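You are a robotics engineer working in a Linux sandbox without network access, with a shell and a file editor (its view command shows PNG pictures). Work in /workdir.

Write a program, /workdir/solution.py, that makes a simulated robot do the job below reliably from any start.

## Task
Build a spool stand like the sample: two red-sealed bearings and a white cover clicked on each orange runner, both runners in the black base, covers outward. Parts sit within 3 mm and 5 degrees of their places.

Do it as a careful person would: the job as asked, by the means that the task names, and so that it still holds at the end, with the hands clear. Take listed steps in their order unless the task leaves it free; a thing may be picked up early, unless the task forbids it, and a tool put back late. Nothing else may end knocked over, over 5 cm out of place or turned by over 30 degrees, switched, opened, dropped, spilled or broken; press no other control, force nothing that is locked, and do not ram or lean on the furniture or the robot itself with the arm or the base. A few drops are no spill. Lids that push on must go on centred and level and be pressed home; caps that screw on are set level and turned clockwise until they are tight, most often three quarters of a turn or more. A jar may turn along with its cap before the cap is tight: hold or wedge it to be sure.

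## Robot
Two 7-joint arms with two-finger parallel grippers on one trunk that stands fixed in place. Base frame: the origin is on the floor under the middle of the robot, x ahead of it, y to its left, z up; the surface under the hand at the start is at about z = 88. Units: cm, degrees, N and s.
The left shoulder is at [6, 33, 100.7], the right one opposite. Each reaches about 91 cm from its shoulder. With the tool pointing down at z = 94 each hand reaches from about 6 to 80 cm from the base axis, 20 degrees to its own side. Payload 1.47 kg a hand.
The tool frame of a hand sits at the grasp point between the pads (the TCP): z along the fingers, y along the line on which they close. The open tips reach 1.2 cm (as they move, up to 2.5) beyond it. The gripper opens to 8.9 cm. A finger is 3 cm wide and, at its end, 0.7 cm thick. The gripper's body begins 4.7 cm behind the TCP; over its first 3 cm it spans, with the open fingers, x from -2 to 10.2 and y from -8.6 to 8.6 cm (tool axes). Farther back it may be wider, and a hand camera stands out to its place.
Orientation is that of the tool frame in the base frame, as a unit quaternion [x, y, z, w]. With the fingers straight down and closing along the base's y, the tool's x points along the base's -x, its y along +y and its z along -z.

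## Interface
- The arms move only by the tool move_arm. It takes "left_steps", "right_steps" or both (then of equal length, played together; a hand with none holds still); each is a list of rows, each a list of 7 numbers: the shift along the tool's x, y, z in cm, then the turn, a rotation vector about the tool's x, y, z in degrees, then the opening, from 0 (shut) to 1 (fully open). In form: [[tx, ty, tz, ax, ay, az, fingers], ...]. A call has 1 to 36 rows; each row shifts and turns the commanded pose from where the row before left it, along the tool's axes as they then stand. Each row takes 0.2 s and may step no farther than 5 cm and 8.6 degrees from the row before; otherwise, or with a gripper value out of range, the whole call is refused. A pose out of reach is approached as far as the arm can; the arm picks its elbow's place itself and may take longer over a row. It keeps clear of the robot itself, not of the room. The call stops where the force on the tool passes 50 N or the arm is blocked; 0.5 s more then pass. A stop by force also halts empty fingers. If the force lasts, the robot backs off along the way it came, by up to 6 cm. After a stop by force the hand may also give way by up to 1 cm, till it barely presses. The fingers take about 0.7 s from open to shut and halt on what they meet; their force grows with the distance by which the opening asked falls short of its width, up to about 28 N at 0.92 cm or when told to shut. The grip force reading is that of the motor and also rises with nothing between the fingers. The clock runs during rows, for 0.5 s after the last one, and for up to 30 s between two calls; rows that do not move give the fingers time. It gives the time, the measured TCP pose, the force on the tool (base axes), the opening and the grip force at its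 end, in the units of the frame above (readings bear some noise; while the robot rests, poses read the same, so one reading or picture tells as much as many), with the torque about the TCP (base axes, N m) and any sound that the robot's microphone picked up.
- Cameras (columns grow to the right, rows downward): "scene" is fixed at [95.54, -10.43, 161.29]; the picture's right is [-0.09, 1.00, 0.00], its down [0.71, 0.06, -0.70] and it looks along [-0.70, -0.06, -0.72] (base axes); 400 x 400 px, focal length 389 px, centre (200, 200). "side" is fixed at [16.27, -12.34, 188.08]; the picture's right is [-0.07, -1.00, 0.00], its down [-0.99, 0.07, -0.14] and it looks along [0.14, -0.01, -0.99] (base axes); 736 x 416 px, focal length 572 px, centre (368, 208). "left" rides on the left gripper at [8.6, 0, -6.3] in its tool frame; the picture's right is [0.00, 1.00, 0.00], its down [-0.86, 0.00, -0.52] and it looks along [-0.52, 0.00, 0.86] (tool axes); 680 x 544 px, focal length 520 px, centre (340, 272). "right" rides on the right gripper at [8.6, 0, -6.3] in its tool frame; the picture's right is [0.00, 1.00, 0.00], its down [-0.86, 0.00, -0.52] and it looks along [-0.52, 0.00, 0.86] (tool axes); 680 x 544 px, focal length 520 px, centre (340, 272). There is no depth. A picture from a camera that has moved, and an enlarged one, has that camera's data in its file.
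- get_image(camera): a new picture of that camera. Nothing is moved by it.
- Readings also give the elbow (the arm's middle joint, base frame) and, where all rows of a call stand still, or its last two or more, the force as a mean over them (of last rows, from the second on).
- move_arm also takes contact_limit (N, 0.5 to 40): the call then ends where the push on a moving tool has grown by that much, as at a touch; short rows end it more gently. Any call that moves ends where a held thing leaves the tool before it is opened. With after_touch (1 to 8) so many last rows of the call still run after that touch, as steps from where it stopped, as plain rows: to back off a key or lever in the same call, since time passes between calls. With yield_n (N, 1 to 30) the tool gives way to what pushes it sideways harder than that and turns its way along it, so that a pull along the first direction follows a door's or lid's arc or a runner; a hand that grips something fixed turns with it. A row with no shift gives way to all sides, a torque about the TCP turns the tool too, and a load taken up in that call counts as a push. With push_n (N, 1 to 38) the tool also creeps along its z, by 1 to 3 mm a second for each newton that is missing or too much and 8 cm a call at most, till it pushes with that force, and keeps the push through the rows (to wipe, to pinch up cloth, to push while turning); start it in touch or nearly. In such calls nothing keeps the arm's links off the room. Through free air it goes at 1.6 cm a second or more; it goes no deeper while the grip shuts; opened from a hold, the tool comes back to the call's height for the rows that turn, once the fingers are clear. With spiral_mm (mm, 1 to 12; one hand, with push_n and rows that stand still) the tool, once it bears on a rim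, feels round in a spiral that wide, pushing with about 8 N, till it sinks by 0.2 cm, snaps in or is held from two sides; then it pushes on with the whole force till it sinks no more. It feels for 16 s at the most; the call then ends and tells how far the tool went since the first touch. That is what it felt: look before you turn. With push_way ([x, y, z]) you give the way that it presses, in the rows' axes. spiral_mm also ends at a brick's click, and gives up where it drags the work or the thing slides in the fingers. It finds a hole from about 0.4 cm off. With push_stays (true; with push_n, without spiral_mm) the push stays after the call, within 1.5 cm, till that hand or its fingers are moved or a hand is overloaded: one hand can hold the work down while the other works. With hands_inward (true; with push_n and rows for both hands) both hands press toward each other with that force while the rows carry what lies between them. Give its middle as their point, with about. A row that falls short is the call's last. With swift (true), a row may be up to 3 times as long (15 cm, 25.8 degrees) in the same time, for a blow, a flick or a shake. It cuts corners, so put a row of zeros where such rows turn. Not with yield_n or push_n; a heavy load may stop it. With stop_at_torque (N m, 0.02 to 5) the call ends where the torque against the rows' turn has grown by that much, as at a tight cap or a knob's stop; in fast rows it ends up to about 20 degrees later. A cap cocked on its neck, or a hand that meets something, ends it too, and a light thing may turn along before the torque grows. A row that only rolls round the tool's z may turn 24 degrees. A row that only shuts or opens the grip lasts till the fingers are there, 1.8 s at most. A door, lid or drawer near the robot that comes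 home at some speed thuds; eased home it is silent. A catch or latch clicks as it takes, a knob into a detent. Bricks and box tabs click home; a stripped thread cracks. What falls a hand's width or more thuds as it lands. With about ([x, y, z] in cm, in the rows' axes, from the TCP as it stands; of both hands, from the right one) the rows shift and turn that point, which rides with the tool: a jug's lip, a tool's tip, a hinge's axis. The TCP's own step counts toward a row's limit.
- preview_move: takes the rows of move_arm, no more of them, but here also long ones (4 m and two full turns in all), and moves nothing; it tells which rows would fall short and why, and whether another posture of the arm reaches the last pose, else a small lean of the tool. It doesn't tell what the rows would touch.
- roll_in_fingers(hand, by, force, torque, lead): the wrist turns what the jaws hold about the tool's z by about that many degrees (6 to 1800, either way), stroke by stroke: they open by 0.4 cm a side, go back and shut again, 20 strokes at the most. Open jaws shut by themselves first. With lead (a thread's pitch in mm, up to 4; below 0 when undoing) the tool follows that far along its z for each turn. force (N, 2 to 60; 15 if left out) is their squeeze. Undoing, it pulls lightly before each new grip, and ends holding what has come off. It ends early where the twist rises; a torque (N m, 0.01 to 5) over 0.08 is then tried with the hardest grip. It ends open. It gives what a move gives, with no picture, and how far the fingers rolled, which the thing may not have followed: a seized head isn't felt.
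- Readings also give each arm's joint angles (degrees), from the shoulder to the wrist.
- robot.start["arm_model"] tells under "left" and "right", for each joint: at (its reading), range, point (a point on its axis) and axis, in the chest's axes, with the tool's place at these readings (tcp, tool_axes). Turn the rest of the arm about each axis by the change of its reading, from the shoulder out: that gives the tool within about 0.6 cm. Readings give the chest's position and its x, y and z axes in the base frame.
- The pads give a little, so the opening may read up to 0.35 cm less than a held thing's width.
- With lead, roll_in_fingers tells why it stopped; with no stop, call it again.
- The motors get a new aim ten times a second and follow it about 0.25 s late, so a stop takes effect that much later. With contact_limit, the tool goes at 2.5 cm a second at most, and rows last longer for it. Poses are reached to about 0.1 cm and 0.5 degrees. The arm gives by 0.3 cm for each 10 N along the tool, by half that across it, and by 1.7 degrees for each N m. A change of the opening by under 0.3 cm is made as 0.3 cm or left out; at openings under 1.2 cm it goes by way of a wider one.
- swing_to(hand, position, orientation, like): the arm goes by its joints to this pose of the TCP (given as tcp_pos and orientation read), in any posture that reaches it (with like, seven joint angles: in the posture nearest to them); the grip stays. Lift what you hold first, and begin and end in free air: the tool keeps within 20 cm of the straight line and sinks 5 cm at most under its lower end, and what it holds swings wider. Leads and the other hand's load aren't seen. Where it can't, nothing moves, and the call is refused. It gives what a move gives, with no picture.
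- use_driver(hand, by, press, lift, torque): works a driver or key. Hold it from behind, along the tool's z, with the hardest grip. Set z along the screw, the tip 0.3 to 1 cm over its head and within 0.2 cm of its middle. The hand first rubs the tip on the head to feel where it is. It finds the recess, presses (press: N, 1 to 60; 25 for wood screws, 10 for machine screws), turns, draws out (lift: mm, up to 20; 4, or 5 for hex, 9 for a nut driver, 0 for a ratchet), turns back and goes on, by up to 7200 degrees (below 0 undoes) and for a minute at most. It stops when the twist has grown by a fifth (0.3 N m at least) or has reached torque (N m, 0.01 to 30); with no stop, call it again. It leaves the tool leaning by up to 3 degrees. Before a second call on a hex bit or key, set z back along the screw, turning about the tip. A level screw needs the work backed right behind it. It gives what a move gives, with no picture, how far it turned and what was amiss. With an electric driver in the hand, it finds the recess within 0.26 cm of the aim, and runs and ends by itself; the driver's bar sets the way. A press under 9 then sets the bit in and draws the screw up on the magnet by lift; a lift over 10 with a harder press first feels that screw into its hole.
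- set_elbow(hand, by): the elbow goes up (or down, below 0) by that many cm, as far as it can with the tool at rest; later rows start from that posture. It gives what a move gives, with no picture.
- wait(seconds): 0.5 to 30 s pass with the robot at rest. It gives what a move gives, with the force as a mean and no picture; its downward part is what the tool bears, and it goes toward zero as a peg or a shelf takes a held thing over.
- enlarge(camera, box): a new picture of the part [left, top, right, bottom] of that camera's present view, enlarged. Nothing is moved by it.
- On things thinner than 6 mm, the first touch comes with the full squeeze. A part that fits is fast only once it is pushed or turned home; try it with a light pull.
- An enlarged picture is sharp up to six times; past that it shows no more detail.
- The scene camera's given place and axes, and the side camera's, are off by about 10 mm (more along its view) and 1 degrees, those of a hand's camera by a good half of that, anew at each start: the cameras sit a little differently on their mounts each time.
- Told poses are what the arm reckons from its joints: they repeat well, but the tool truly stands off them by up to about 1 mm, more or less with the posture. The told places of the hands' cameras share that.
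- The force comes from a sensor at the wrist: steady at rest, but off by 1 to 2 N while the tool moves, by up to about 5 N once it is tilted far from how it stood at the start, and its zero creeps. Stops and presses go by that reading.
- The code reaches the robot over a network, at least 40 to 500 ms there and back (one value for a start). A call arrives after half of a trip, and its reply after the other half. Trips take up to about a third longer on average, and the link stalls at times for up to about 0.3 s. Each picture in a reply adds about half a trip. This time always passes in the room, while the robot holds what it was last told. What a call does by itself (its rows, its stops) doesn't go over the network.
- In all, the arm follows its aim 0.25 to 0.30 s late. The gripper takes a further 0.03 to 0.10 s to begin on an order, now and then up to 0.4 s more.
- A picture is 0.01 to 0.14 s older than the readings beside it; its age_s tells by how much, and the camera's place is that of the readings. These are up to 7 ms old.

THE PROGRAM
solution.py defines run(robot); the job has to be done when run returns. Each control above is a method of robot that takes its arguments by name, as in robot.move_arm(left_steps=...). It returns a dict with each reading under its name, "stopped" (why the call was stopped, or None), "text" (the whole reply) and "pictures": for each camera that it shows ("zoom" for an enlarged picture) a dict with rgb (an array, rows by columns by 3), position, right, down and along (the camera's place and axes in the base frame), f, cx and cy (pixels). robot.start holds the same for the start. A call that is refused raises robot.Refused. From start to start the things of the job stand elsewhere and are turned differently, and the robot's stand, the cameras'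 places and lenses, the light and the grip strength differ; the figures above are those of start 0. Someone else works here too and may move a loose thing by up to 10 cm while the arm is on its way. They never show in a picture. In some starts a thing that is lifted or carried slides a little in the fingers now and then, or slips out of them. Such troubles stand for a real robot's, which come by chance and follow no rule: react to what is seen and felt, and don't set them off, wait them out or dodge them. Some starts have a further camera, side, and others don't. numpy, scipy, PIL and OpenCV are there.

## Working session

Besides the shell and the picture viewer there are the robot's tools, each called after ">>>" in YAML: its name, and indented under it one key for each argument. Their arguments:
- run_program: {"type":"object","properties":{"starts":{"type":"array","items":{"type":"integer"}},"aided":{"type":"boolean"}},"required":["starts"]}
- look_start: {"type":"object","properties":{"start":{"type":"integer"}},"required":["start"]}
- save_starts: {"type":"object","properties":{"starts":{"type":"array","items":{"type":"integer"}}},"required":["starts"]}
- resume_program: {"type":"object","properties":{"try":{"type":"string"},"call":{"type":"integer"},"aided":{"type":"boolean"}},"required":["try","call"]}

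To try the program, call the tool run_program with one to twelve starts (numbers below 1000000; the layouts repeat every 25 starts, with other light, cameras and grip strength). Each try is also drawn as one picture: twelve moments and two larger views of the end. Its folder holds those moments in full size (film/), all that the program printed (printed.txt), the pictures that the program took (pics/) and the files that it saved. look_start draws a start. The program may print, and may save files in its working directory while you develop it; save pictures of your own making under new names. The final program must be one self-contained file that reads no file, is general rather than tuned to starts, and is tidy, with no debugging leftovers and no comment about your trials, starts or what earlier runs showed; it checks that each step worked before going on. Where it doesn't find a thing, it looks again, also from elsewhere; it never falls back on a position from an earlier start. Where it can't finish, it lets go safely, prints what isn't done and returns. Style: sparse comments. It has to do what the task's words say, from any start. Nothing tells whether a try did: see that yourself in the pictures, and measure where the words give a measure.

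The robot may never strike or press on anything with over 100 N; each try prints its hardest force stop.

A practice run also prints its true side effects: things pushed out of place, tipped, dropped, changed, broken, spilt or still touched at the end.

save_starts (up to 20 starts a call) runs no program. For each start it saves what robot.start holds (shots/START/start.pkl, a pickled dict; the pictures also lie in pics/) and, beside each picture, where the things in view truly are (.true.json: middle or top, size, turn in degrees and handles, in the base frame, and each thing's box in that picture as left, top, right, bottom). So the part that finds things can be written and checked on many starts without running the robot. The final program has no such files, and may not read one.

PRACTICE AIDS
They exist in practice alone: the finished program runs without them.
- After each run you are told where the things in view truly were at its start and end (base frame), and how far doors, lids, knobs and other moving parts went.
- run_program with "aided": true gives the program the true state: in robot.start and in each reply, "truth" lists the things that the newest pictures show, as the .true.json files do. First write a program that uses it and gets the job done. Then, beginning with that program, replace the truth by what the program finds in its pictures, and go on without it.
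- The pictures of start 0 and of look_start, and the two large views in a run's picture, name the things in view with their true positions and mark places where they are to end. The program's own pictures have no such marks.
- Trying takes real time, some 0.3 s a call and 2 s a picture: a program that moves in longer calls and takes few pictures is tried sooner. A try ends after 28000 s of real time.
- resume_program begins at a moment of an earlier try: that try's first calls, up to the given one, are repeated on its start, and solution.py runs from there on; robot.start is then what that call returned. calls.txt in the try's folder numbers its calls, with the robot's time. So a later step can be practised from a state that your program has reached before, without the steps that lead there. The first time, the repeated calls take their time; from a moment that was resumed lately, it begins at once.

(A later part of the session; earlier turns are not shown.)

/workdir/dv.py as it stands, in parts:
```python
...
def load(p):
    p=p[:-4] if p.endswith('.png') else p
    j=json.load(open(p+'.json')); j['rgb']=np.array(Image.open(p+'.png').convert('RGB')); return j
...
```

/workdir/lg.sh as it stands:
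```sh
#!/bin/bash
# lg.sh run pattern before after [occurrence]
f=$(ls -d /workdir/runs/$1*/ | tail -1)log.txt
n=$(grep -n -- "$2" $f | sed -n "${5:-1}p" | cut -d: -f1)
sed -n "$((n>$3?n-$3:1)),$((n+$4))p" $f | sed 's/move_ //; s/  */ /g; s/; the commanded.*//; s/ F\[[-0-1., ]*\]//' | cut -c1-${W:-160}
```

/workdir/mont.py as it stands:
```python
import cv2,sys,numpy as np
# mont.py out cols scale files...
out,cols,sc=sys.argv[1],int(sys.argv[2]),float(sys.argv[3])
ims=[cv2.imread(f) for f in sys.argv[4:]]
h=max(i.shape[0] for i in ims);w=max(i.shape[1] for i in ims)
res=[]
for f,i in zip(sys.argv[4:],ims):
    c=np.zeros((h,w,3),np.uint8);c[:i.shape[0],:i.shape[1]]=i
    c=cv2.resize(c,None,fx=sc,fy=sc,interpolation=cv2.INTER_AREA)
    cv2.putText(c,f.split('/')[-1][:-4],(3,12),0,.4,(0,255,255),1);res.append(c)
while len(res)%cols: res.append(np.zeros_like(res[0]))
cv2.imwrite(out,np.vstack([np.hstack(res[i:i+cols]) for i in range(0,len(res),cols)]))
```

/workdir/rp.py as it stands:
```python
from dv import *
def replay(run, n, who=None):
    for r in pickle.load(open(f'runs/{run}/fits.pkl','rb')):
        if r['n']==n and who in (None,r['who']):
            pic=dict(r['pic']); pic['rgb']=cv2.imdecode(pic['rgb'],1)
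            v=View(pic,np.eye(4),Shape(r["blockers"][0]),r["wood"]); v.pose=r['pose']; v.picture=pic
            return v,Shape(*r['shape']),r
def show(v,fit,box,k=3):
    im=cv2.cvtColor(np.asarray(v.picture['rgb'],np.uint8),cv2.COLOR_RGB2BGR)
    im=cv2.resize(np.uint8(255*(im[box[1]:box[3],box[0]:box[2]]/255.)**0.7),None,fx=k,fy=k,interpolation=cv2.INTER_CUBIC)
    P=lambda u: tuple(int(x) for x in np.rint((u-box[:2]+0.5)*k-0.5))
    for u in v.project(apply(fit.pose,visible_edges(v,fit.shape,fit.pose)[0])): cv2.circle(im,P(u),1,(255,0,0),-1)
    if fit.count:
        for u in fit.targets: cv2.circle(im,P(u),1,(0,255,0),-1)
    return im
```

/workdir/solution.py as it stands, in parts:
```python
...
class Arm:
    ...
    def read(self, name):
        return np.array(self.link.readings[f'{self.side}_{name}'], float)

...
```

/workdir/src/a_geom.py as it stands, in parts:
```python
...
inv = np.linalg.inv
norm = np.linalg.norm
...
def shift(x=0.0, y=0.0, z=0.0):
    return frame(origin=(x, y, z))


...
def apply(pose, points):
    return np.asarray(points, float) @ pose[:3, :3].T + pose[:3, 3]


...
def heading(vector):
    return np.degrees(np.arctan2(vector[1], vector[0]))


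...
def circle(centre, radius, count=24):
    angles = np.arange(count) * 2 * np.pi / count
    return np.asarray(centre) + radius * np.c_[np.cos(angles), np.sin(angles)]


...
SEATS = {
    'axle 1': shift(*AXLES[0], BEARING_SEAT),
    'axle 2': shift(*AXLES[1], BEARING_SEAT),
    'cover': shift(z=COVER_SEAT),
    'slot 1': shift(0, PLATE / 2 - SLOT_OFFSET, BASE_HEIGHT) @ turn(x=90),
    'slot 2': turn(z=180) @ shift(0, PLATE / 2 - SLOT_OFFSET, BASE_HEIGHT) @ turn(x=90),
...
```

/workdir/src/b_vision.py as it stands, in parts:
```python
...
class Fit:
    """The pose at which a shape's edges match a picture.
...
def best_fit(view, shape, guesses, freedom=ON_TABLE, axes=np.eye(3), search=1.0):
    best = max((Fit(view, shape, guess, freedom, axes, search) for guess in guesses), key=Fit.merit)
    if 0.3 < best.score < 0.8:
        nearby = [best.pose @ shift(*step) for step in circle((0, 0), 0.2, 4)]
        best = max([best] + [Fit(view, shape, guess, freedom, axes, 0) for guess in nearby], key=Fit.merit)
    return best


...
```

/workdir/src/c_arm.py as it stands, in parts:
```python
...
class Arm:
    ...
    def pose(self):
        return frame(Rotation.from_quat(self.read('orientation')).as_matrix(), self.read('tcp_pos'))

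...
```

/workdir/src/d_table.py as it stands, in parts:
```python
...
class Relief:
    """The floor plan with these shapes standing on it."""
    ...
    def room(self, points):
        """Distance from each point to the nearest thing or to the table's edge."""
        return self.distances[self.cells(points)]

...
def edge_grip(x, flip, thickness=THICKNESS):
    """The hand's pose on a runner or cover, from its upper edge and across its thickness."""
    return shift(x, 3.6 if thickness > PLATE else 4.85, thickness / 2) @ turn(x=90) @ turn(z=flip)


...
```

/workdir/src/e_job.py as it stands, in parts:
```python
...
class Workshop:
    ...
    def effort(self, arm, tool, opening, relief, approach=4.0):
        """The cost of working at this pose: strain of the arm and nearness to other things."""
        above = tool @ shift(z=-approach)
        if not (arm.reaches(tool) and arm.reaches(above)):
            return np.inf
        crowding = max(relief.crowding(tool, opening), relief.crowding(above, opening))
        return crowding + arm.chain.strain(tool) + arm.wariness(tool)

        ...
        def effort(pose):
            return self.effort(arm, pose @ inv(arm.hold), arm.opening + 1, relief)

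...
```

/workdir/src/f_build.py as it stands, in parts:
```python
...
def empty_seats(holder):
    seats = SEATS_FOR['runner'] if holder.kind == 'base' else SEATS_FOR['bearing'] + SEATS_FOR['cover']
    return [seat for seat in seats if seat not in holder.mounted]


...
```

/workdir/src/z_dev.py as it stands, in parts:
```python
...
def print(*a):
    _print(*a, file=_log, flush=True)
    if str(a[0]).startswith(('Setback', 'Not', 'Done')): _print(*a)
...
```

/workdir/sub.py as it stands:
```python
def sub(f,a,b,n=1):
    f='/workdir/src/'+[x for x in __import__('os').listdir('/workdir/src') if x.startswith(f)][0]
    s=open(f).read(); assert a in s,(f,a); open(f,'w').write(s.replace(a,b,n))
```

```bash
cd /workdir && sed -n 302,312p runs/020_start1016/log.txt | cut -c1-420; echo; sed -n 311,319p runs/020_start3005/log.txt | cut -c1-420; echo; W=150 ./lg.sh 020_start1016 "cannot get the runner" 62 2
```

```text
    sits axle 1 None s0.00 n0 d[-0.  0.  0.]0.0 s0.00 n0 d[-0.  0.  0.]0.0
    sits axle 2 None s0.00 n0 d[0. 0. 0.]0.0 s0.00 n0 d[0. 0. 0.]0.0
      #243 418.6 move_ r (45.52,5.55,100.20 y101.4 t179.8) F[-0.2, 0.3, 0.3] w0.0 j7=-51 e-26,127   
      #244 419.8 move_ r (46.15,6.84,94.37 y101.4 t179.8) F[-0.1, 0.3, 0.6] w0.0 j7=-49 e-25,126   
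      #245 422.6 move_ r (46.16,6.87,93.27 y101.4 t179.8) F[-0.3, 0.0, 0.8] w0.0 j7=-49 e-25,126 4 TOUCH 
      #246 425.6 move_ r (46.21,6.97,93.24 y101.3 t179.5) F[-0.6, 0.5, 2.9] w0.0 j7=-48 e-25,126 18 TOUCH 
      #247 428.4 move_ r (46.27,6.98,93.16 y101.8 t179.3) F[-0.9, -0.1, 2.9] w0.0 j7=-49 e-25,126 28 stopped in row 11 (right hand): the force on the tool passed its limit at 50 N (the readings are from after the stop); the command {'heard': 'snap'}
      #248 429.5 move_ r (46.15,6.88,96.32 y101.7 t179.7) F[-0.2, 0.6, 0.5] w0.0 j7=-50 e-26,126   
      #249 431.1 move_ r (45.50,5.56,100.25 y101.7 t179.8) F[-0.3, 0.2, 0.2] w0.0 j7=-52 e-26,128   
    fit#250 refit (44.20,6.62,88.07 y-78.1 t0.0) d[-0.14  0.22 -0.11][0.   0.   0.31] s0.91 n196
> stand_up runner(36.30,6.56,88.08 y51.2 t0.0)

    sits axle 2 None s0.00 n0 d[0. 0. 0.]0.0 s0.00 n0 d[0. 0. 0.]0.0
      #248 464.3 move_ r (56.32,3.15,100.19 y42.6 t179.6) F[-0.5, 0.1, 0.1] w0.0 j7=8 e-27,121   
      #249 465.6 move_ r (56.60,4.62,94.32 y42.6 t179.9) F[-0.2, 0.1, 0.6] w0.0 j7=11 e-27,120   
      #250 468.5 move_ r (56.61,4.66,93.21 y42.6 t179.9) F[-0.4, 0.1, 0.9] w0.0 j7=12 e-27,120 4 TOUCH 
      #251 471.5 move_ r (56.66,4.71,93.18 y42.6 t179.2) F[-0.7, 0.3, 2.6] w0.0 j7=12 e-27,120 18 TOUCH 
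      #252 474.4 move_ r (56.68,4.74,93.05 y42.5 t179.9) F[-0.5, -0.1, 1.9] w0.0 j7=11 e-27,120 28 stopped in row 11 (right hand): the force on the tool passed its limit at 50 N (the readings are from after the stop); the command {'heard': 'snap'}
      #253 475.5 move_ r (56.55,4.59,96.23 y42.5 t179.7) F[-0.9, 0.4, 0.2] w0.0 j7=10 e-27,120   
      #254 477.1 move_ r (56.26,3.17,100.19 y42.5 t179.9) F[-0.7, -0.1, -0.2] w0.0 j7=8 e-27,121   
    fit#255 refit (58.15,3.13,88.02 y42.3 t0.0) d[ 0.18 -0.01 -0.1 ][ 0.    0.   -0.08] s0.96 n201

 gap 1.272
 #322 587.8 r (56.62,-3.81,96.57 y1.5 t179.3) F[-0.1, 0.3, -1.6] w2.72 j7=32 e-26,126 
 #323 589.8 r (57.89,-14.47,101.88 y1.6 t180.0) F[-0.3, 0.2, -0.7] w2.72 j7=20 e-30,128 
 fit#324 refit (56.24,-6.77,88.99 y-179.0 t0.0) d[-0.21 0.71 0.98][ 0. 0. -0.17] s0.50 n275
 fit#324 refit (56.01,-6.08,88.01 y-178.8 t0.0) d[ 0.22 -0.69 -0.04][0. 0. 0.17] s0.67 n375
 fit#325 <genexpr> (57.14,-15.71,98.27 y-178.6 t89.6) d[ 0.08 -0.09 0.06][-0.19 -0.01 0.02] s0.89 n126
 fit#325 <genexpr> (57.14,-15.71,98.27 y-178.6 t89.6) d[ 0.08 -0.09 0.06][-0.18 -0. 0.05] s0.89 n126
 #326 593.5 r (56.74,-3.90,95.24 y1.5 t179.7) F[0.1, 0.2, -0.7] w2.67 j7=31 e-26,125 
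 fit#327 <genexpr> (56.06,-5.15,91.70 y-178.8 t89.8) d[-0.09 0.06 -0. ][ 0.09 -0.02 -0.16] s0.89 n127
 fit#327 <genexpr> (56.06,-5.15,91.70 y-178.8 t89.8) d[-0.09 0.06 -0. ][ 0.09 -0.02 -0.16] s0.89 n127
 #328 595.5 r (56.66,-3.84,94.41 y1.5 t179.7) F[0.0, 0.4, -0.6] w2.67 j7=31 e-26,125 
 #329 597.6 r (56.75,-3.79,94.28 y1.6 t179.3) F[-0.1, 0.3, 0.8] w2.67 j7=32 e-26,125 8 TOUCH 
 gap 1.236
 #330 598.7 r (56.74,-3.85,96.77 y1.6 t179.6) F[-0.1, 0.3, -0.5] w2.67 j7=31 e-26,126 
 #331 600.7 r (57.68,-14.52,101.80 y1.1 t179.5) F[-0.2, 0.2, -0.8] w2.67 j7=20 e-29,128 
 fit#332 refit (56.23,-6.76,88.98 y-179.0 t0.0) d[-0.2 0.68 0.97][ 0. 0. -0.16] s0.50 n274
 fit#332 refit (56.00,-6.07,88.01 y-178.7 t0.0) d[ 0.21 -0.69 -0.03][0. 0. 0.26] s0.61 n339
 fit#333 <genexpr> (56.91,-15.77,98.20 y-179.1 t89.9) d[ 0.08 -0.06 0.01][-0.11 0.05 0.17] s0.85 n120
 fit#333 <genexpr> (56.91,-15.77,98.20 y-179.1 t89.9) d[ 0.08 -0.06 0.01][-0.11 0.04 0.17] s0.85 n120
 #334 604.2 r (56.69,-3.86,95.14 y1.3 t179.4) F[-0.2, 0.2, -0.6] w2.67 j7=32 e-26,126 
 fit#335 <genexpr> (55.94,-5.14,91.59 y-179.1 t90.1) d[-0.02 0.04 -0.02][ 0.03 -0.16 -0.09] s0.89 n127
 fit#335 <genexpr> (55.94,-5.14,91.59 y-179.1 t90.1) d[-0.02 0.05 -0.02][ 0.03 -0.16 -0.09] s0.89 n127
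 #336 606.1 r (56.63,-3.82,94.37 y1.7 t179.4) F[-0.2, 0.3, -0.5] w2.67 j7=32 e-26,125 
 #337 608.2 r (56.70,-3.76,94.27 y1.7 t179.5) F[-0.5, 0.4, 0.7] w2.67 j7=32 e-26,126 8 TOUCH 
 gap 1.204
 #338 609.3 r (56.57,-3.81,96.77 y1.7 t179.5) F[-0.1, 0.3, -0.3] w2.67 j7=32 e-26,126 
 #339 611.3 r (57.79,-14.48,101.74 y1.7 t179.6) F[-0.1, 0.6, -0.4] w2.67 j7=20 e-30,128 
 fit#340 refit (56.25,-6.75,88.97 y-179.0 t0.0) d[-0.23 0.69 0.96][ 0. 0. -0.32] s0.49 n267
 fit#340 refit (56.02,-6.06,88.01 y-178.8 t0.0) d[ 0.22 -0.69 -0.03][0. 0. 0.24] s0.64 n354
 fit#341 <genexpr> (57.03,-15.84,98.16 y-178.2 t89.8) d[ 0.03 -0.02 -0.09][-0.01 0.41 0.16] s0.88 n115
 fit#341 <genexpr> (57.03,-15.83,98.16 y-178.3 t89.8) d[ 0.03 -0.03 -0.08][-0.05 0.34 0.04] s0.87 n113
 #342 614.9 r (56.75,-3.79,95.15 y1.1 t179.4) F[-0.1, 0.5, -0.4] w2.67 j7=32 e-26,125 
 fit#343 <genexpr> (56.03,-5.13,91.60 y-178.7 t90.1) d[-0.06 0.02 0.02][0.13 0.11 0.05] s0.86 n120
 fit#343 <genexpr> (56.03,-5.13,91.60 y-178.7 t90.1) d[-0.06 0.02 0.02][0.13 0.12 0.05] s0.86 n120
 #344 616.8 r (56.75,-3.82,94.39 y1.1 t179.5) F[-0.1, 0.4, -0.3] w2.67 j7=32 e-26,125 
 #345 618.9 r (56.88,-3.77,94.29 y1.1 t179.4) F[0.0, 0.3, 0.7] w2.67 j7=32 e-26,125 8 TOUCH 
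 gap 1.222
 #346 619.9 r (56.77,-3.85,96.57 y1.1 t179.7) F[0.3, 0.4, -1.4] w2.67 j7=32 e-26,126 
 #347 621.8 r (57.65,-14.50,101.90 y1.1 t179.7) F[0.1, 0.3, -0.7] w2.67 j7=20 e-30,128 
 fit#348 refit (56.21,-6.76,88.98 y-179.0 t0.0) d[-0.18 0.7 0.97][ 0. 0. -0.25] s0.50 n274
 fit#348 refit (55.99,-6.07,88.01 y-178.9 t0.0) d[ 0.21 -0.69 -0.03][0. 0. 0.17] s0.65 n364
 fit#349 <genexpr> (56.90,-15.76,98.32 y-179.1 t89.8) d[ 0.06 -0.02 0.07][-0.17 -0.36 -0.11] s0.87 n124
 fit#349 <genexpr> (56.90,-15.76,98.32 y-179.0 t89.8) d[ 0.06 -0.02 0.07][-0.16 -0.34 -0.11] s0.89 n125
 #350 625.4 r (56.78,-3.80,95.22 y1.1 t179.8) F[0.0, 0.3, -0.6] w2.67 j7=32 e-26,125 
 fit#351 <genexpr> (56.07,-5.10,91.67 y-179.2 t90.0) d[-0.05 0.02 -0.04][ 0.24 -0.14 -0.26] s0.89 n127
 fit#351 <genexpr> (56.07,-5.10,91.66 y-179.2 t90.0) d[-0.05 0.02 -0.04][ 0.23 -0.16 -0.21] s0.90 n129
 #352 627.3 r (56.69,-3.87,94.42 y1.1 t179.5) F[-0.2, 0.2, -0.4] w2.67 j7=32 e-26,125 
 #353 629.5 r (56.76,-3.86,94.31 y1.6 t179.6) F[-0.6, 0.0, 1.0] w2.67 j7=32 e-26,125 8 TOUCH 
 gap 1.247
 #354 630.4 r (56.68,-3.91,96.57 y1.6 t179.5) F[0.0, 0.2, -1.3] w2.67 j7=31 e-26,126 
 #355 632.4 r (57.75,-14.45,101.94 y1.5 t179.6) F[0.1, 0.6, -0.4] w2.67 j7=20 e-30,128 
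 fit#356 refit (56.23,-6.77,89.00 y-179.0 t0.0) d[-0.23 0.7 0.98][ 0. 0. -0.14] s0.49 n270
 fit#356 refit (56.00,-6.07,88.01 y-178.7 t0.0) d[ 0.22 -0.7 -0.03][0. 0. 0.34] s0.64 n358
 fit#357 <genexpr> (57.02,-15.72,98.35 y-178.6 t89.7) d[ 0.01 -0.04 0.02][-0.22 0.22 -0.03] s0.85 n122
 fit#357 <genexpr> (57.02,-15.72,98.35 y-178.6 t89.7) d[ 0.01 -0.04 0.02][-0.22 0.22 -0.03] s0.85 n122
 #358 635.9 r (56.77,-3.82,95.22 y1.5 t179.6) F[0.0, 0.3, -0.4] w2.67 j7=31 e-26,126 
 fit#359 <genexpr> (56.09,-5.11,91.69 y-178.8 t89.9) d[-0.05 0.06 -0.01][ 0.09 -0.14 0.02] s0.89 n126
 fit#359 <genexpr> (56.08,-5.11,91.69 y-178.8 t89.9) d[-0.05 0.06 -0.01][ 0.09 -0.15 0.02] s0.90 n127
 #360 637.8 r (56.67,-3.73,94.40 y1.5 t179.6) F[-0.1, 0.4, -0.6] w2.67 j7=32 e-26,125 
 #361 639.9 r (56.68,-3.69,94.30 y1.5 t179.6) F[-0.1, 0.1, 0.6] w2.67 j7=32 e-26,125 8 TOUCH 
 gap 1.263
 #362 640.8 r (56.63,-3.75,96.65 y1.5 t179.4) F[0.1, 0.3, -1.2] w2.67 j7=32 e-26,126 
Setback: the right hand cannot get the runner onto its seat.
> put_aside R
> put_down R (45.02,-0.02,88.83 y-133.8 t50.0)
```

```bash
cd /workdir && sed -n 355,402p runs/020_start1016/log.txt | grep -v "^      #" | cut -c1-140; sed -n 472,600p runs/020_start1016/log.txt | grep  "^>\|refit\|gap" | cut -c1-140 | head -40; python mont.py v/m.png 2 1.0 runs/020_start1016/fit0324.jpg runs/020_start1016/fit0327.jpg
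```

```text
FORCED fastened runner(55.97,-4.81,93.01 y-176.9 t90.0)
Setback: a runner slipped out of the right hand.
> find runner(55.92,-3.69,88.00 y-176.9 t0.0)
    sits slot 1 False s0.16 n45 d[-0.1  -0.01  0.05]4.0 s0.15 n43 d[-0.08 -0.01  0.05]3.2
    sits slot 2 False s0.08 n23 d[-0.    0.    0.04]1.3 s0.08 n22 d[ 0.03 -0.14 -0.15]1.9
> search R runner(55.92,-3.69,88.00 y-176.9 t0.0)
    fit#291 refit (57.92,6.85,88.03 y170.4 t0.3) d[-0.05 -0.05 -0.03][ 0.37 -0.47  0.11] s0.85 n228
    fit#291 refit (57.92,6.86,88.04 y170.4 t0.0) d[-0. -0. -0.][0. 0. 0.] s0.85 n232
    fit#291 refit (57.92,6.86,88.03 y170.4 t0.0) d[ 0.   -0.   -0.01][0. 0. 0.] s0.85 n232
> stand_up runner(44.20,6.62,88.07 y-78.1 t0.0)
> pick L runner(44.20,6.62,88.07 y-78.1 t0.0) grip(w4.05 lean0 x4.2)
    fit#295 refit (44.20,6.64,88.09 y-78.6 t0.0) d[-0.03  0.01  0.02][ 0.    0.   -0.52] s0.90 n174
> hand_over L R (42.00,0.00,95.50 y180.0 t45.0) (-0.70,3.60,1.35 y180.0 t90.0) 
    fit#301 <genexpr> (44.18,6.68,90.52 y-78.6 t0.7) d[-0.06  0.06 -0.02][-0.31 -0.58 -0.26] s0.95 n229
    fit#301 <genexpr> (44.18,6.68,90.52 y-78.6 t0.7) d[-0.06  0.06 -0.02][-0.31 -0.58 -0.26] s0.95 n229
    fit#304 <genexpr> (41.95,0.10,95.49 y-179.8 t45.0) d[ 0.01 -0.08  0.06][-0.01  0.19 -0.12] s0.92 n233
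    fit#304 <genexpr> (41.95,0.10,95.49 y-179.8 t45.0) d[ 0.01 -0.08  0.06][-0.01  0.2  -0.13] s0.92 n232
    fit#307 <genexpr> (41.96,0.11,95.48 y-179.8 t45.0) d[ 0.02  0.   -0.02][ 0.11 -0.02  0.04] s0.92 n231
    fit#307 <genexpr> (41.96,0.11,95.48 y-179.8 t45.0) d[ 0.02  0.   -0.02][ 0.11 -0.02  0.05] s0.92 n230
    fit#308 hand_over (41.89,-0.06,95.47 y-179.2 t45.6) d[ 0.07  0.11 -0.13][ 0.6   0.9  -0.06] s0.79 n143
> mount R base(56.01,-5.77,88.03 y-177.3 t0.0) slot 1
    fit#316 refit (56.26,-6.75,89.03 y-179.0 t0.0) d[-0.21  0.99  1.  ][ 0.    0.   -1.72] s0.51 n282
    fit#316 refit (56.02,-6.06,88.01 y-178.8 t0.0) d[ 0.23 -0.7  -0.03][0.   0.   0.16] s0.67 n375
> put_aside R
> put_down R (45.02,-0.02,88.83 y-133.8 t50.0)
> find runner(45.02,-0.02,88.83 y-133.8 t50.0)
> search R runner(45.02,-0.02,88.83 y-133.8 t50.0)
    fit#371 refit (44.06,0.82,88.06 y-133.5 t0.5) d[-0.05 -0.03  0.03][-0.34 -0.04 -0.02] s0.94 n179
    fit#371 refit (44.06,0.81,88.05 y-133.5 t0.0) d[ 0. -0.  0.][0.   0.   0.02] s0.95 n181
    fit#371 refit (44.06,0.81,88.05 y-133.5 t0.0) d[-0.  0.  0.][ 0.  0. -0.] s0.95 n181
> stand_up runner(44.06,0.81,88.05 y-133.5 t0.0)
> pick L runner(44.06,0.81,88.05 y-133.5 t0.0) grip(w4.05 lean0 x4.2)
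    fit#375 refit (44.08,0.85,88.06 y-134.0 t0.0) d[-0.05 -0.01  0.01][ 0.    0.   -0.54] s0.94 n187
> hand_over L R (42.00,0.00,95.50 y180.0 t45.0) (-0.70,3.60,1.35 y180.0 t90.0) 
> mount R base(56.00,-6.07,88.01 y-178.7 t0.0) slot 2
    fit#396 refit (55.46,-6.09,87.95 y-178.7 t0.0) d[ 0.53  0.01 -0.06][ 0.    0.   -0.01] s1.00 n555
  gap 0.136
    fit#406 refit (55.61,-6.14,88.00 y-179.0 t0.0) d[-0.14  0.05  0.05][ 0.    0.   -0.32] s0.72 n471
    fit#406 refit (55.59,-6.14,88.02 y-179.0 t0.0) d[ 0.01 -0.   -0.02][ 0.    0.   -0.04] s0.74 n483
> stand_up runner(57.92,6.86,88.03 y170.4 t0.0)
> free_ends runner(57.92,6.86,88.03 y170.4 t0.0) L
    fit#409 refit (57.82,6.95,88.03 y169.8 t0.0) d[ 0.11 -0.08  0.  ][ 0.    0.   -0.58] s1.00 n161
    fit#411 refit (57.81,6.89,87.99 y169.9 t0.0) d[ 0.01  0.06 -0.05][0.   0.   0.11] s0.93 n186
    fit#414 refit (57.90,6.99,88.00 y169.8 t0.0) d[-0.08 -0.11  0.01][ 0.    0.   -0.08] s1.00 n141
> slide_free runner(57.90,6.99,88.00 y169.8 t0.0)
> drag L runner(57.90,6.99,88.00 y169.8 t0.0) 
    fit#417 refit (57.96,6.86,88.08 y169.9 t0.0) d[-0.08  0.11  0.08][0.   0.   0.11] s0.96 n278
> find runner(51.96,6.86,88.08 y169.9 t0.0)
> search L runner(51.96,6.86,88.08 y169.9 t0.0)
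> stand_up runner(51.89,6.95,88.06 y169.5 t0.0)
> pick L runner(51.89,6.95,88.06 y169.5 t0.0) grip(w4.05 lean0 x4.2)
    fit#427 refit (52.00,6.88,88.04 y169.6 t0.0) d[-0.13  0.05 -0.02][0.   0.   0.03] s0.94 n180
> hand_over L R (42.00,0.00,95.50 y180.0 t45.0) (-0.70,3.60,1.35 y180.0 t90.0) 
> mount R base(55.59,-6.14,88.02 y-179.0 t0.0) slot 1
    fit#448 refit (56.00,-6.11,88.07 y-179.1 t0.0) d[-0.41 -0.02  0.04][ 0.   0.  -0.1] s0.71 n493
    fit#448 refit (56.00,-6.10,88.04 y-179.1 t0.0) d[ 0.   -0.01 -0.  ][0.   0.   0.04] s0.71 n497
  gap 1.246
```

View /workdir/v/m.png

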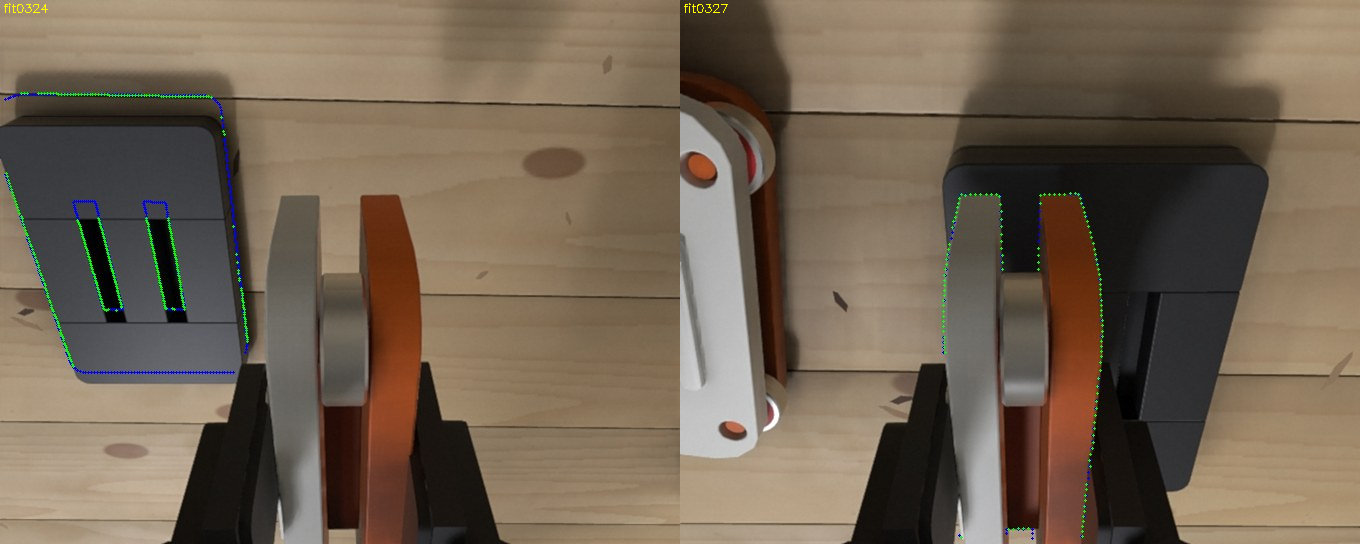

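```bash
cd /workdir && cat > /tmp/ed.py <<'EOF'
from sub import sub
sub('b', """    if 0.3 < best.score < 0.8:
        nearby = [best.pose @ shift(*step) for step in circle((0, 0), 0.2, 4)]
        best = max([best] + [Fit(view, shape, guess, freedom, axes, 0) for guess in nearby], key=Fit.merit)
    return best
""", """    for distance, reach in ((0.2, 0), (0.5 * search, 0.2 * search)):
        if distance and 0.3 < best.score < 0.8:
            nearby = [best.pose @ shift(*step) for step in circle((0, 0), distance, 4)]
            best = max([best] + [Fit(view, shape, guess, freedom, axes, reach) for guess in nearby], key=Fit.merit)
    return best
""")
EOF
python /tmp/ed.py && cat > t17.py <<'EOF'
from rp import *
import sys
for run in sys.argv[1:]:
  seen=set()
  for r in pickle.load(open(f'runs/{run}/fits.pkl','rb')):
    if r['who']!='refit' or r['n'] in seen: continue
    seen.add(r['n'])
    v,shape,r=replay(run,r['n'],'refit')
    t=time.time(); f=best_fit(v,shape,r['guesses'],*r['a'],**r['k'])
    old=Fit(v,shape,r['out'],r['a'][0],search=0)
    d=inv(r['out'])@f.pose
    if norm(d[:3,3])>0.06 or f.score<0.8: print(run,r['n'],len(shape.solids),'old',round(old.score,2),'new',round(f.score,2),f.pose[:3,3],d[:3,3],round(time.time()-t,2))
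EOF
python t17.py 020_start1016 020_start1019 020_start1018 020_start3001 2>&1 | tail -40
```

```text
020_start1016 356 1 old 0.64 new 0.91 [55.273 -6.076 87.983] [ 0.726 -0.013 -0.028] 0.79
020_start1016 406 11 old 0.72 new 0.72 [55.608 -6.14  88.002] [ 0. -0.  0.] 1.65
020_start1016 448 11 old 0.7 new 0.87 [55.485 -6.085 87.977] [ 0.517 -0.036 -0.089] 2.89
020_start1016 458 11 old 0.67 new 0.87 [55.489 -6.099 87.97 ] [ 0.526 -0.038 -0.083] 2.84
020_start1016 468 11 old 0.67 new 0.89 [55.499 -6.093 87.971] [ 0.522 -0.039 -0.082] 2.94
020_start1016 480 11 old 0.67 new 0.73 [55.548 -6.119 88.043] [ 0.455 -0.006 -0.007] 2.89
020_start1019 380 1 old 0.48 new 0.49 [ 54.176 -13.36   87.962] [ 0.     0.    -0.013] 0.69
020_start1019 455 11 old 0.73 new 0.75 [ 54.692 -17.091  88.078] [ 0.006 -0.011 -0.022] 3.27
020_start1018 302 11 old 0.79 new 0.79 [ 47.75  -10.449  88.152] [-0. -0.  0.] 1.83
020_start1018 327 11 old 0.71 new 0.72 [ 47.823 -10.492  88.157] [ 0. -0.  0.] 4.19
020_start1018 337 21 old 0.75 new 0.75 [ 47.795 -10.42   88.191] [0. 0. 0.] 4.53
020_start3001 340 21 old 0.73 new 0.73 [ 67.304 -10.616  88.09 ] [ 0. -0.  0.] 4.64
```

```bash
cd /workdir && sed -n 139,222p runs/020_start1019/log.txt | sed 's/move_ //; s/  */ /g; s/; the commanded.*//' | cut -c1-130; grep -n "fit#38[0-9]" runs/020_start1019/log.txt | cut -c1-140; ls runs/020_start1019/ | grep fit | tr '\n' ' ' | cut -c1-600
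```

```text
Setback: a cover slipped out of the left hand.
> find cover(41.65,22.61,88.00 y121.6 t0.0)
 #120 239.7 l (41.65,22.61,99.93 y-58.4 t180.0) F[0.2, 0.1, 0.1] w8.87 j7=-46 e33,130 
> search L cover(41.65,22.61,88.00 y121.6 t0.0)
 #121 242.8 l (35.87,21.67,114.19 y0.0 t148.9) F[0.3, 0.2, -0.2] w8.87 j7=7 e29,120 
 #123 245.8 l (38.53,21.57,99.92 y-18.5 t179.7) F[0.1, 0.5, 0.1] w8.87 j7=-8 e31,129 
 fit#124 refit (37.89,20.61,88.72 y-68.8 t11.5) d[-0.06 -0.03 0.06][-4.03 -0.18 -0.21] s0.93 n275
 fit#124 refit (37.79,20.52,88.05 y-68.1 t0.0) d[ 0.05 -0.2 0. ][0. 0. 0.65] s0.49 n101
> turn_over cover(38.04,20.65,89.68 y111.2 t168.5)
> free_ends cover(38.04,20.65,89.68 y111.2 t168.5) L
 #125 249.7 l (35.52,21.33,114.21 y-0.0 t149.1) F[0.3, 0.2, 0.0] w8.87 j7=8 e29,120 
 fit#126 refit (38.15,20.69,89.67 y111.3 t163.5) d[-0. 0.12 -0.01][ 5.09 -1.39 0.21] s0.79 n133
 #127 252.5 l (29.82,31.30,114.19 y0.1 t149.0) F[0.5, 0.2, 0.0] w8.87 j7=-3 e30,115 
 fit#128 refit (38.19,20.52,89.22 y111.2 t168.2) d[-0.17 0.1 0.44][-4.74 0.14 0.14] s0.88 n134
 #129 255.7 l (41.51,11.27,114.14 y0.0 t149.0) F[0.1, 0.4, 0.1] w8.87 j7=19 e26,125 
 fit#130 refit (38.01,20.72,89.39 y111.5 t169.7) d[ 0.25 -0.13 -0.15][-1.5 -0.38 -0.3 ] s0.92 n190
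> pick R cover(38.01,20.72,89.39 y111.5 t169.7) grip(w3.76 lean42 x-3.2)
 #131 259.8 r (29.98,-35.02,114.07 y0.1 t179.9) F[-0.1, -0.1, -0.4] w5.97 j7=-17 e-24,125 
 #132 262.4 l (29.93,35.04,114.06 y-0.1 t179.8) F[0.6, 0.4, 0.0] w8.87 j7=-9 e29,126 
 #133 266.8 r (42.53,13.69,95.92 y111.8 t138.1) F[0.2, -0.1, -0.5] w5.97 j7=-96 e-28,127 
 fit#134 refit (38.07,20.65,89.69 y111.2 t169.7) d[-0.09 -0.02 -0.3 ][0.07 0.21 0.33] s0.90 n206
 #135 268.6 r (42.50,13.70,95.91 y111.8 t138.1) F[0.0, -0.1, -0.6] w4.87 j7=-96 e-28,127 
 #136 269.6 r (42.03,15.12,94.48 y111.1 t138.2) F[0.4, -0.2, -0.8] w4.84 j7=-95 e-27,127 
 #137 272.6 r (41.14,17.97,91.60 y111.1 t137.6) F[0.2, 0.2, 0.5] w4.87 j7=-94 e-26,125 7 TOUCH 
Setback: the right hand met something on its way.
 #138 274.0 r (41.08,17.96,95.00 y111.2 t137.7) F[0.2, 0.0, -0.5] w4.84 j7=-91 e-26,126 
> find cover(38.07,20.65,89.62 y111.2 t169.7)
> search L cover(38.07,20.65,89.62 y111.2 t169.7)
 #139 278.3 r (29.95,-35.09,113.89 y-0.1 t179.7) F[0.0, 0.2, -0.3] w4.84 j7=-15 e-26,125 
 #140 280.6 l (35.46,21.26,114.15 y-0.4 t149.0) F[0.3, 0.5, -0.1] w8.87 j7=7 e28,120 
 #142 283.9 l (38.63,21.70,99.99 y-19.1 t179.9) F[0.3, 0.6, 0.2] w8.87 j7=-10 e30,129 
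 fit#143 refit (37.95,20.69,88.72 y-69.6 t9.7) d[-0.04 0. 0.08][-2.41 -1.51 -0.18] s0.91 n199
 fit#143 refit (37.81,20.59,88.05 y-69.3 t0.0) d[ 0.04 -0.23 0. ][0. 0. 0.36] s0.48 n101
> turn_over cover(38.08,20.73,89.55 y110.4 t170.3)
> free_ends cover(38.08,20.73,89.55 y110.4 t170.3) L
> pick L cover(38.08,20.73,89.55 y110.4 t170.3) grip(w3.76 lean32 x-2.8)
 #144 289.7 l (38.62,21.70,99.99 y-19.0 t179.9) F[0.3, 0.5, 0.1] w5.97 j7=-10 e30,129 
 #145 294.4 l (42.07,14.90,97.37 y110.4 t148.1) F[0.4, 0.9, 0.1] w5.97 j7=159 e31,128 
 fit#146 refit (38.07,20.68,89.53 y110.2 t170.1) d[-0.04 -0.02 0.03][ 0.26 -0.68 0.26] s0.83 n194
 #147 296.2 l (42.06,14.90,97.37 y110.3 t148.2) F[0.3, 1.0, 0.2] w4.87 j7=159 e31,128 
 #148 297.2 l (41.55,16.25,95.11 y110.2 t148.6) F[0.0, 0.6, -0.1] w4.87 j7=158 e32,129 
 #149 300.0 l (40.83,18.38,91.53 y110.2 t148.6) F[0.1, 1.3, 1.6] w4.87 j7=157 e32,129 7 TOUCH 
Setback: the left hand met something on its way.
 #150 301.4 l (40.80,18.30,95.05 y110.3 t148.7) F[0.4, 0.9, 0.2] w4.87 j7=154 e31,129 
> find cover(38.07,20.68,89.53 y110.2 t170.1)
 #151 302.9 l (40.79,18.28,95.02 y110.3 t148.7) F[0.5, 0.8, 0.1] w8.87 j7=154 e31,129 
> search L cover(38.07,20.68,89.53 y110.2 t170.1)
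 #152 307.1 l (35.57,21.28,114.14 y0.4 t149.0) F[0.3, 0.3, 0.1] w8.87 j7=23 e37,122 
 #154 310.4 l (38.56,21.77,99.94 y-19.3 t179.8) F[0.3, 0.4, 0.3] w8.87 j7=-0 e36,129 
 fit#155 refit (37.90,20.69,88.72 y-69.9 t11.7) d[-0.03 -0.02 0.05][-3.99 2.13 0.3 ] s0.93 n277
 fit#155 refit (37.80,20.60,88.06 y-69.2 t0.0) d[ 0.05 -0.2 0.01][0. 0. 0.63] s0.47 n99
> turn_over cover(38.06,20.73,89.69 y110.1 t168.3)
> free_ends cover(38.06,20.73,89.69 y110.1 t168.3) L
 #156 314.4 l (35.56,21.33,114.17 y0.1 t149.1) F[0.2, 0.4, -0.1] w8.87 j7=23 e37,122 
 fit#157 refit (38.17,20.75,89.70 y110.3 t163.2) d[-0.02 0.11 -0.03][ 5.25 -1.12 0.16] s0.80 n135
 #158 317.3 l (29.96,31.27,114.17 y0.0 t149.1) F[0.3, 0.4, 0.1] w8.87 j7=12 e39,115 
 fit#159 refit (38.19,20.59,89.19 y110.1 t168.2) d[-0.16 0.11 0.49][-5.06 -0.37 0.29] s0.85 n128
 #160 320.5 l (41.48,11.34,114.15 y0.1 t149.1) F[0.2, 0.6, 0.1] w8.87 j7=33 e33,128 
 fit#161 refit (38.04,20.76,89.49 y110.4 t169.3) d[ 0.21 -0.14 -0.28][-1.1 -0.81 -0.2 ] s0.91 n187
> slide_free cover(38.04,20.76,89.49 y110.4 t169.3)
> drag L cover(38.04,20.76,89.49 y110.4 t169.3) 
 #162 323.1 l (41.48,11.34,114.15 y0.0 t149.1) F[0.4, 0.5, 0.0] w0.0 j7=33 e33,128 
 #163 325.5 l (38.46,21.69,99.61 y-14.9 t179.9) F[0.1, 0.6, 0.2] w0.0 j7=2 e34,129 
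 fit#164 refit (38.05,20.73,89.50 y110.3 t170.7) d[-0.04 -0. -0.01][-1.43 1.63 -0.15] s0.93 n277
 #165 327.4 l (39.86,21.60,93.63 y-15.3 t177.8) F[0.5, 0.7, 0.1] w0.0 j7=4 e34,130 
 #166 331.4 l (39.87,21.51,91.74 y-15.3 t177.5) F[0.0, 0.6, 0.9] w0.0 j7=4 e33,130 3 TOUCH 
 #167 334.4 l (42.86,26.77,91.43 y-15.2 t177.6) F[0.1, 0.6, 0.1] w0.0 j7=-3 e33,130 
 #168 335.6 l (42.87,26.77,95.43 y-15.3 t177.5) F[0.4, 0.7, 0.1] w0.0 j7=-4 e34,130 
> find cover(41.05,25.92,89.54 y110.3 t170.7)
 #169 337.2 l (42.88,26.77,95.47 y-15.3 t177.5) F[0.3, 0.8, 0.1] w8.87 j7=-4 e34,130 
> search L cover(41.05,25.92,89.54 y110.3 t170.7)
 #170 339.6 l (38.55,26.63,114.21 y-0.1 t148.8) F[0.1, 0.6, 0.0] w8.87 j7=11 e35,123 
 #172 342.6 l (39.11,23.12,99.76 y-9.6 t179.6) F[0.2, 0.7, 0.2] w8.87 j7=5 e34,129 
 fit#173 refit (38.43,22.18,88.40 y109.8 t159.0) d[-0.02 -0.15 0.96][-21.06 -3.3 -0.99] s0.63 n217
> straighten cover(38.43,22.18,88.40 y109.8 t159.0)
> pick L cover(38.43,22.18,88.40 y109.8 t159.0) grip(w3.72 lean0 x-0.0)
 #174 344.9 l (39.11,23.13,99.76 y-9.6 t179.6) F[0.3, 0.7, 0.2] w5.97 j7=5 e34,129 
 #175 347.8 l (39.82,24.02,99.52 y-70.3 t179.8) F[0.1, 0.4, 0.4] w5.97 j7=-54 e36,130 
 fit#176 refit (38.60,22.31,88.73 y109.9 t171.6) d[ 0.06 0.31 -0.24][12.69 0.19 -0.03] s0.97 n272
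Setback: a cover has moved.
> turn_over cover(38.60,22.31,88.86 y109.9 t171.6)
> pick L cover(38.60,22.31,88.86 y109.9 t171.6) grip(w3.76 lean0 x-4.2)
 #177 356.8 l (40.74,21.82,99.54 y110.0 t179.7) F[0.3, 0.6, 0.2] w5.97 j7=119 e30,130 
 fit#178 refit (38.64,22.19,88.77 y109.9 t171.9) d[-0.12 -0.01 0.08][ 0.25 -0.38 -0.05] s0.97 n271
489:    fit#380 refit (54.18,-13.36,87.98 y-171.1 t0.0) d[-0.06  0.71 -0.02][0.   0.   1.13] s0.48 n190
490:    fit#380 refit (54.18,-13.38,88.11 y-171.1 t0.0) d[-0.    0.02 -0.01][0.   0.   0.07] s0.47 n185
492:    fit#382 refit (54.06,-12.72,87.89 y-171.2 t0.0) d[-0.03  0.06 -0.11][0.   0.   1.02] s0.97 n356
494:    fit#384 refit (54.12,-12.60,88.07 y-171.3 t0.0) d[-0.08 -0.11  0.18][ 0.   0.  -0.1] s0.80 n300
499:    fit#387 refit (54.15,-12.77,88.04 y-171.3 t0.0) d[-0.01  0.17 -0.04][0.   0.   0.07] s0.80 n420
500:    fit#387 refit (54.17,-12.76,88.09 y-171.3 t0.0) d[-0.01 -0.01 -0.03][ 0.    0.   -0.08] s0.80 n433
fit0052.jpg fit0067.jpg fit0070.jpg fit0077.jpg fit0078.jpg fit0080.jpg fit0086.jpg fit0089.jpg fit0096.jpg fit0097.jpg fit0099.jpg fit0107.jpg fit0110.jpg fit0124.jpg fit0126.jpg fit0128.jpg fit0130.jpg fit0134.jpg fit0143.jpg fit0146.jpg fit0155.jpg fit0157.jpg fit0159.jpg fit0161.jpg fit0164.jpg fit0173.jpg fit0176.jpg fit0178.jpg fit0184.jpg fit0188.jpg fit0191.jpg fit0192.jpg fit0207.jpg fit0211.jpg fit0219.jpg fit0220.jpg fit0222.jpg fit0229.jpg fit0231.jpg fit0238.jpg fit0244.jpg fit0257.jpg fit0261.jpg fit0268.jpg fit0275.jpg fit0282.jpg fit0283.jpg fit0285.jpg fit0292.jpg fit0296.jpg 
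```

```bash
cd /workdir && sed -n 478,496p runs/020_start1019/log.txt | sed 's/move_ //; s/  */ /g; s/; the commanded.*//' | cut -c1-130; python mont.py v/m.png 2 1.0 runs/020_start1019/fit0380.jpg runs/020_start1018/fit0327.jpg
```

```text
Setback: a runner slipped out of the left hand.
> find runner(50.05,-0.14,88.00 y-179.9 t0.0)
 #373 718.2 r (30.17,-35.05,114.09 y0.3 t179.8) F[0.1, -0.4, -0.1] w8.87 j7=-10 e-29,126 
> search R runner(50.05,-0.14,88.00 y-179.9 t0.0)
 #374 721.5 l (30.00,35.02,114.01 y0.1 t179.6) F[0.4, 0.9, 0.3] w2.87 j7=-7 e30,126 
 #375 724.9 r (45.95,-1.31,114.04 y-0.0 t149.1) F[0.4, -0.3, 0.0] w8.87 j7=35 e-25,128 
 #377 729.6 r (48.58,-8.70,100.71 y35.7 t179.9) F[0.2, -0.4, -0.1] w8.87 j7=-3 e-31,130 
 fit#378 refit (49.90,-9.47,90.64 y-170.3 t174.5) d[-0.13 -0.15 0.23][-1.5 2.33 0.69] s0.87 n159
> stand_up runner(42.17,12.50,88.22 y-98.3 t0.0)
> place_base
 #379 733.1 r (49.94,-12.68,114.14 y0.1 t149.0) F[0.2, -0.2, -0.5] w8.87 j7=14 e-24,128 
 fit#380 refit (54.18,-13.36,87.98 y-171.1 t0.0) d[-0.06 0.71 -0.02][0. 0. 1.13] s0.48 n190
 fit#380 refit (54.18,-13.38,88.11 y-171.1 t0.0) d[-0. 0.02 -0.01][0. 0. 0.07] s0.47 n185
 #381 736.3 r (43.96,-2.63,114.17 y0.2 t148.9) F[0.2, -0.2, -0.2] w8.87 j7=27 e-23,126 
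 fit#382 refit (54.06,-12.72,87.89 y-171.2 t0.0) d[-0.03 0.06 -0.11][0. 0. 1.02] s0.97 n356
 #383 739.5 r (55.86,-22.75,114.10 y-0.2 t149.0) F[0.2, -0.3, -0.4] w8.87 j7=4 e-27,130 
 fit#384 refit (54.12,-12.60,88.07 y-171.3 t0.0) d[-0.08 -0.11 0.18][ 0. 0. -0.1] s0.80 n300
> slide_free base(54.12,-12.60,88.07 y-171.3 t0.0)
> drag R base(54.12,-12.60,88.07 y-171.3 t0.0) 
```

View /workdir/v/m.png

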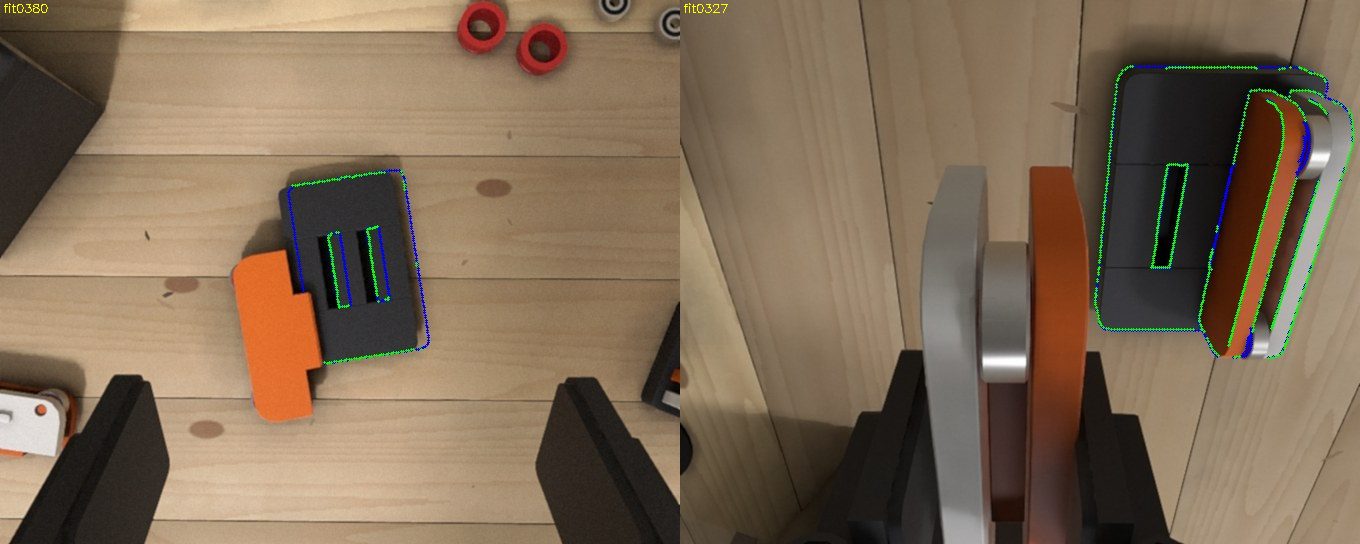

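```bash
cd /workdir && python - <<'EOF'
from sub import sub
sub('f', """            print('  gap', round(gap, 3))
""", "")
EOF
cat build.sh; ./build.sh final; awk 'length>120 {print FILENAME": "FNR": "length": "$0}' src/[a-f]_*.py; python -m pyflakes solution.py 2>&1 | head; python - <<'EOF'
import ast,re,collections
s=open('solution.py').read()
t=ast.parse(s)
names=set()
for n in ast.walk(t):
    if isinstance(n,(ast.FunctionDef,ast.ClassDef)): names.add(n.name)
    if isinstance(n,ast.Name) and isinstance(n.ctx,ast.Store): names.add(n.id)
    if isinstance(n,ast.Attribute) and isinstance(n.ctx,ast.Store): names.add(n.attr)
    if isinstance(n,ast.arg): names.add(n.arg)
for n in sorted(names):
    if len(re.findall(r'\b'+n+r'\b',s))<2: print('once:',n)
print(len(s.splitlines()))
EOF
```

```text
#!/bin/bash
cd /workdir
if [ "$1" = final ]; then cat src/[a-y]_*.py > solution.py; else cat src/[a-z]_*.py > solution.py; fi
python3 -m py_compile solution.py
src/b_vision.py: 325: 121:         gaps = [norm((group[-1].pose - fit.pose)[:2, 3]) if group[-1].shape is fit.shape else np.inf for group in groups]
src/e_job.py: 434: 122:             return norm(centre - part.centre) / 25 + abs(heading((pose @ lying)[:3, 0])) / 250 + stretch / 4 + to_edge / 8
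src/f_build.py: 66: 121:         if self.reserved and Relief(self.floor, self.reserved).room(apply(runner.pose, runner.shape.points)).min() < 0.5:
src/f_build.py: 72: 122:         return max(min(self.effort(self.taker, pose @ SEATS[slot] @ edge_grip(0, flip), 3.4, relief) for flip in (0, 180))
python3.13: No module named pyflakes
once: __add__
once: __call__
once: run
2041
```

```bash
cd /workdir && cat > /tmp/ed.py <<'EOF'
from sub import sub
sub('b', """        gaps = [norm((group[-1].pose - fit.pose)[:2, 3]) if group[-1].shape is fit.shape else np.inf for group in groups]
""", """        gaps = [norm((last.pose - fit.pose)[:2, 3]) if last.shape is fit.shape else np.inf for *_, last in groups]
""")
sub('e', """            return norm(centre - part.centre) / 25 + abs(heading((pose @ lying)[:3, 0])) / 250 + stretch / 4 + to_edge / 8
""", """            swing = abs(heading((pose @ lying)[:3, 0]))
            return norm(centre - part.centre) / 25 + swing / 250 + stretch / 4 + to_edge / 8
""")
sub('f', """        if self.reserved and Relief(self.floor, self.reserved).room(apply(runner.pose, runner.shape.points)).min() < 0.5:
""", """        points = apply(runner.pose, runner.shape.points)
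        if self.reserved and Relief(self.floor, self.reserved).room(points).min() < 0.5:
""")
sub('f', """        return max(min(self.effort(self.taker, pose @ SEATS[slot] @ edge_grip(0, flip), 3.4, relief) for flip in (0, 180))
                   for slot in empty_seats(self.base))
""", """        edges = [edge_grip(0, flip) for flip in (0, 180)]
        return max(min(self.effort(self.taker, pose @ SEATS[slot] @ edge, 3.4, relief) for edge in edges)
                   for slot in empty_seats(self.base))
""")
EOF
python /tmp/ed.py && ./build.sh && timeout 550 python t4.py 2>&1 | tail -8
```

```text
false 0right base [ 40.843 -47.451  88.065] 0.71 274
miss 7right runner [499.189 431.94 ]
miss start0/ 10 cover [287.24  242.149]
runner 117 [0.618 0.848 0.922 0.942]
cover 117 [0.676 0.811 0.914 0.969]
bearing 251 [0.613 1.    1.    1.   ]
base 48 [0.801 0.836 0.908 0.973]
0.9463183790890138
```

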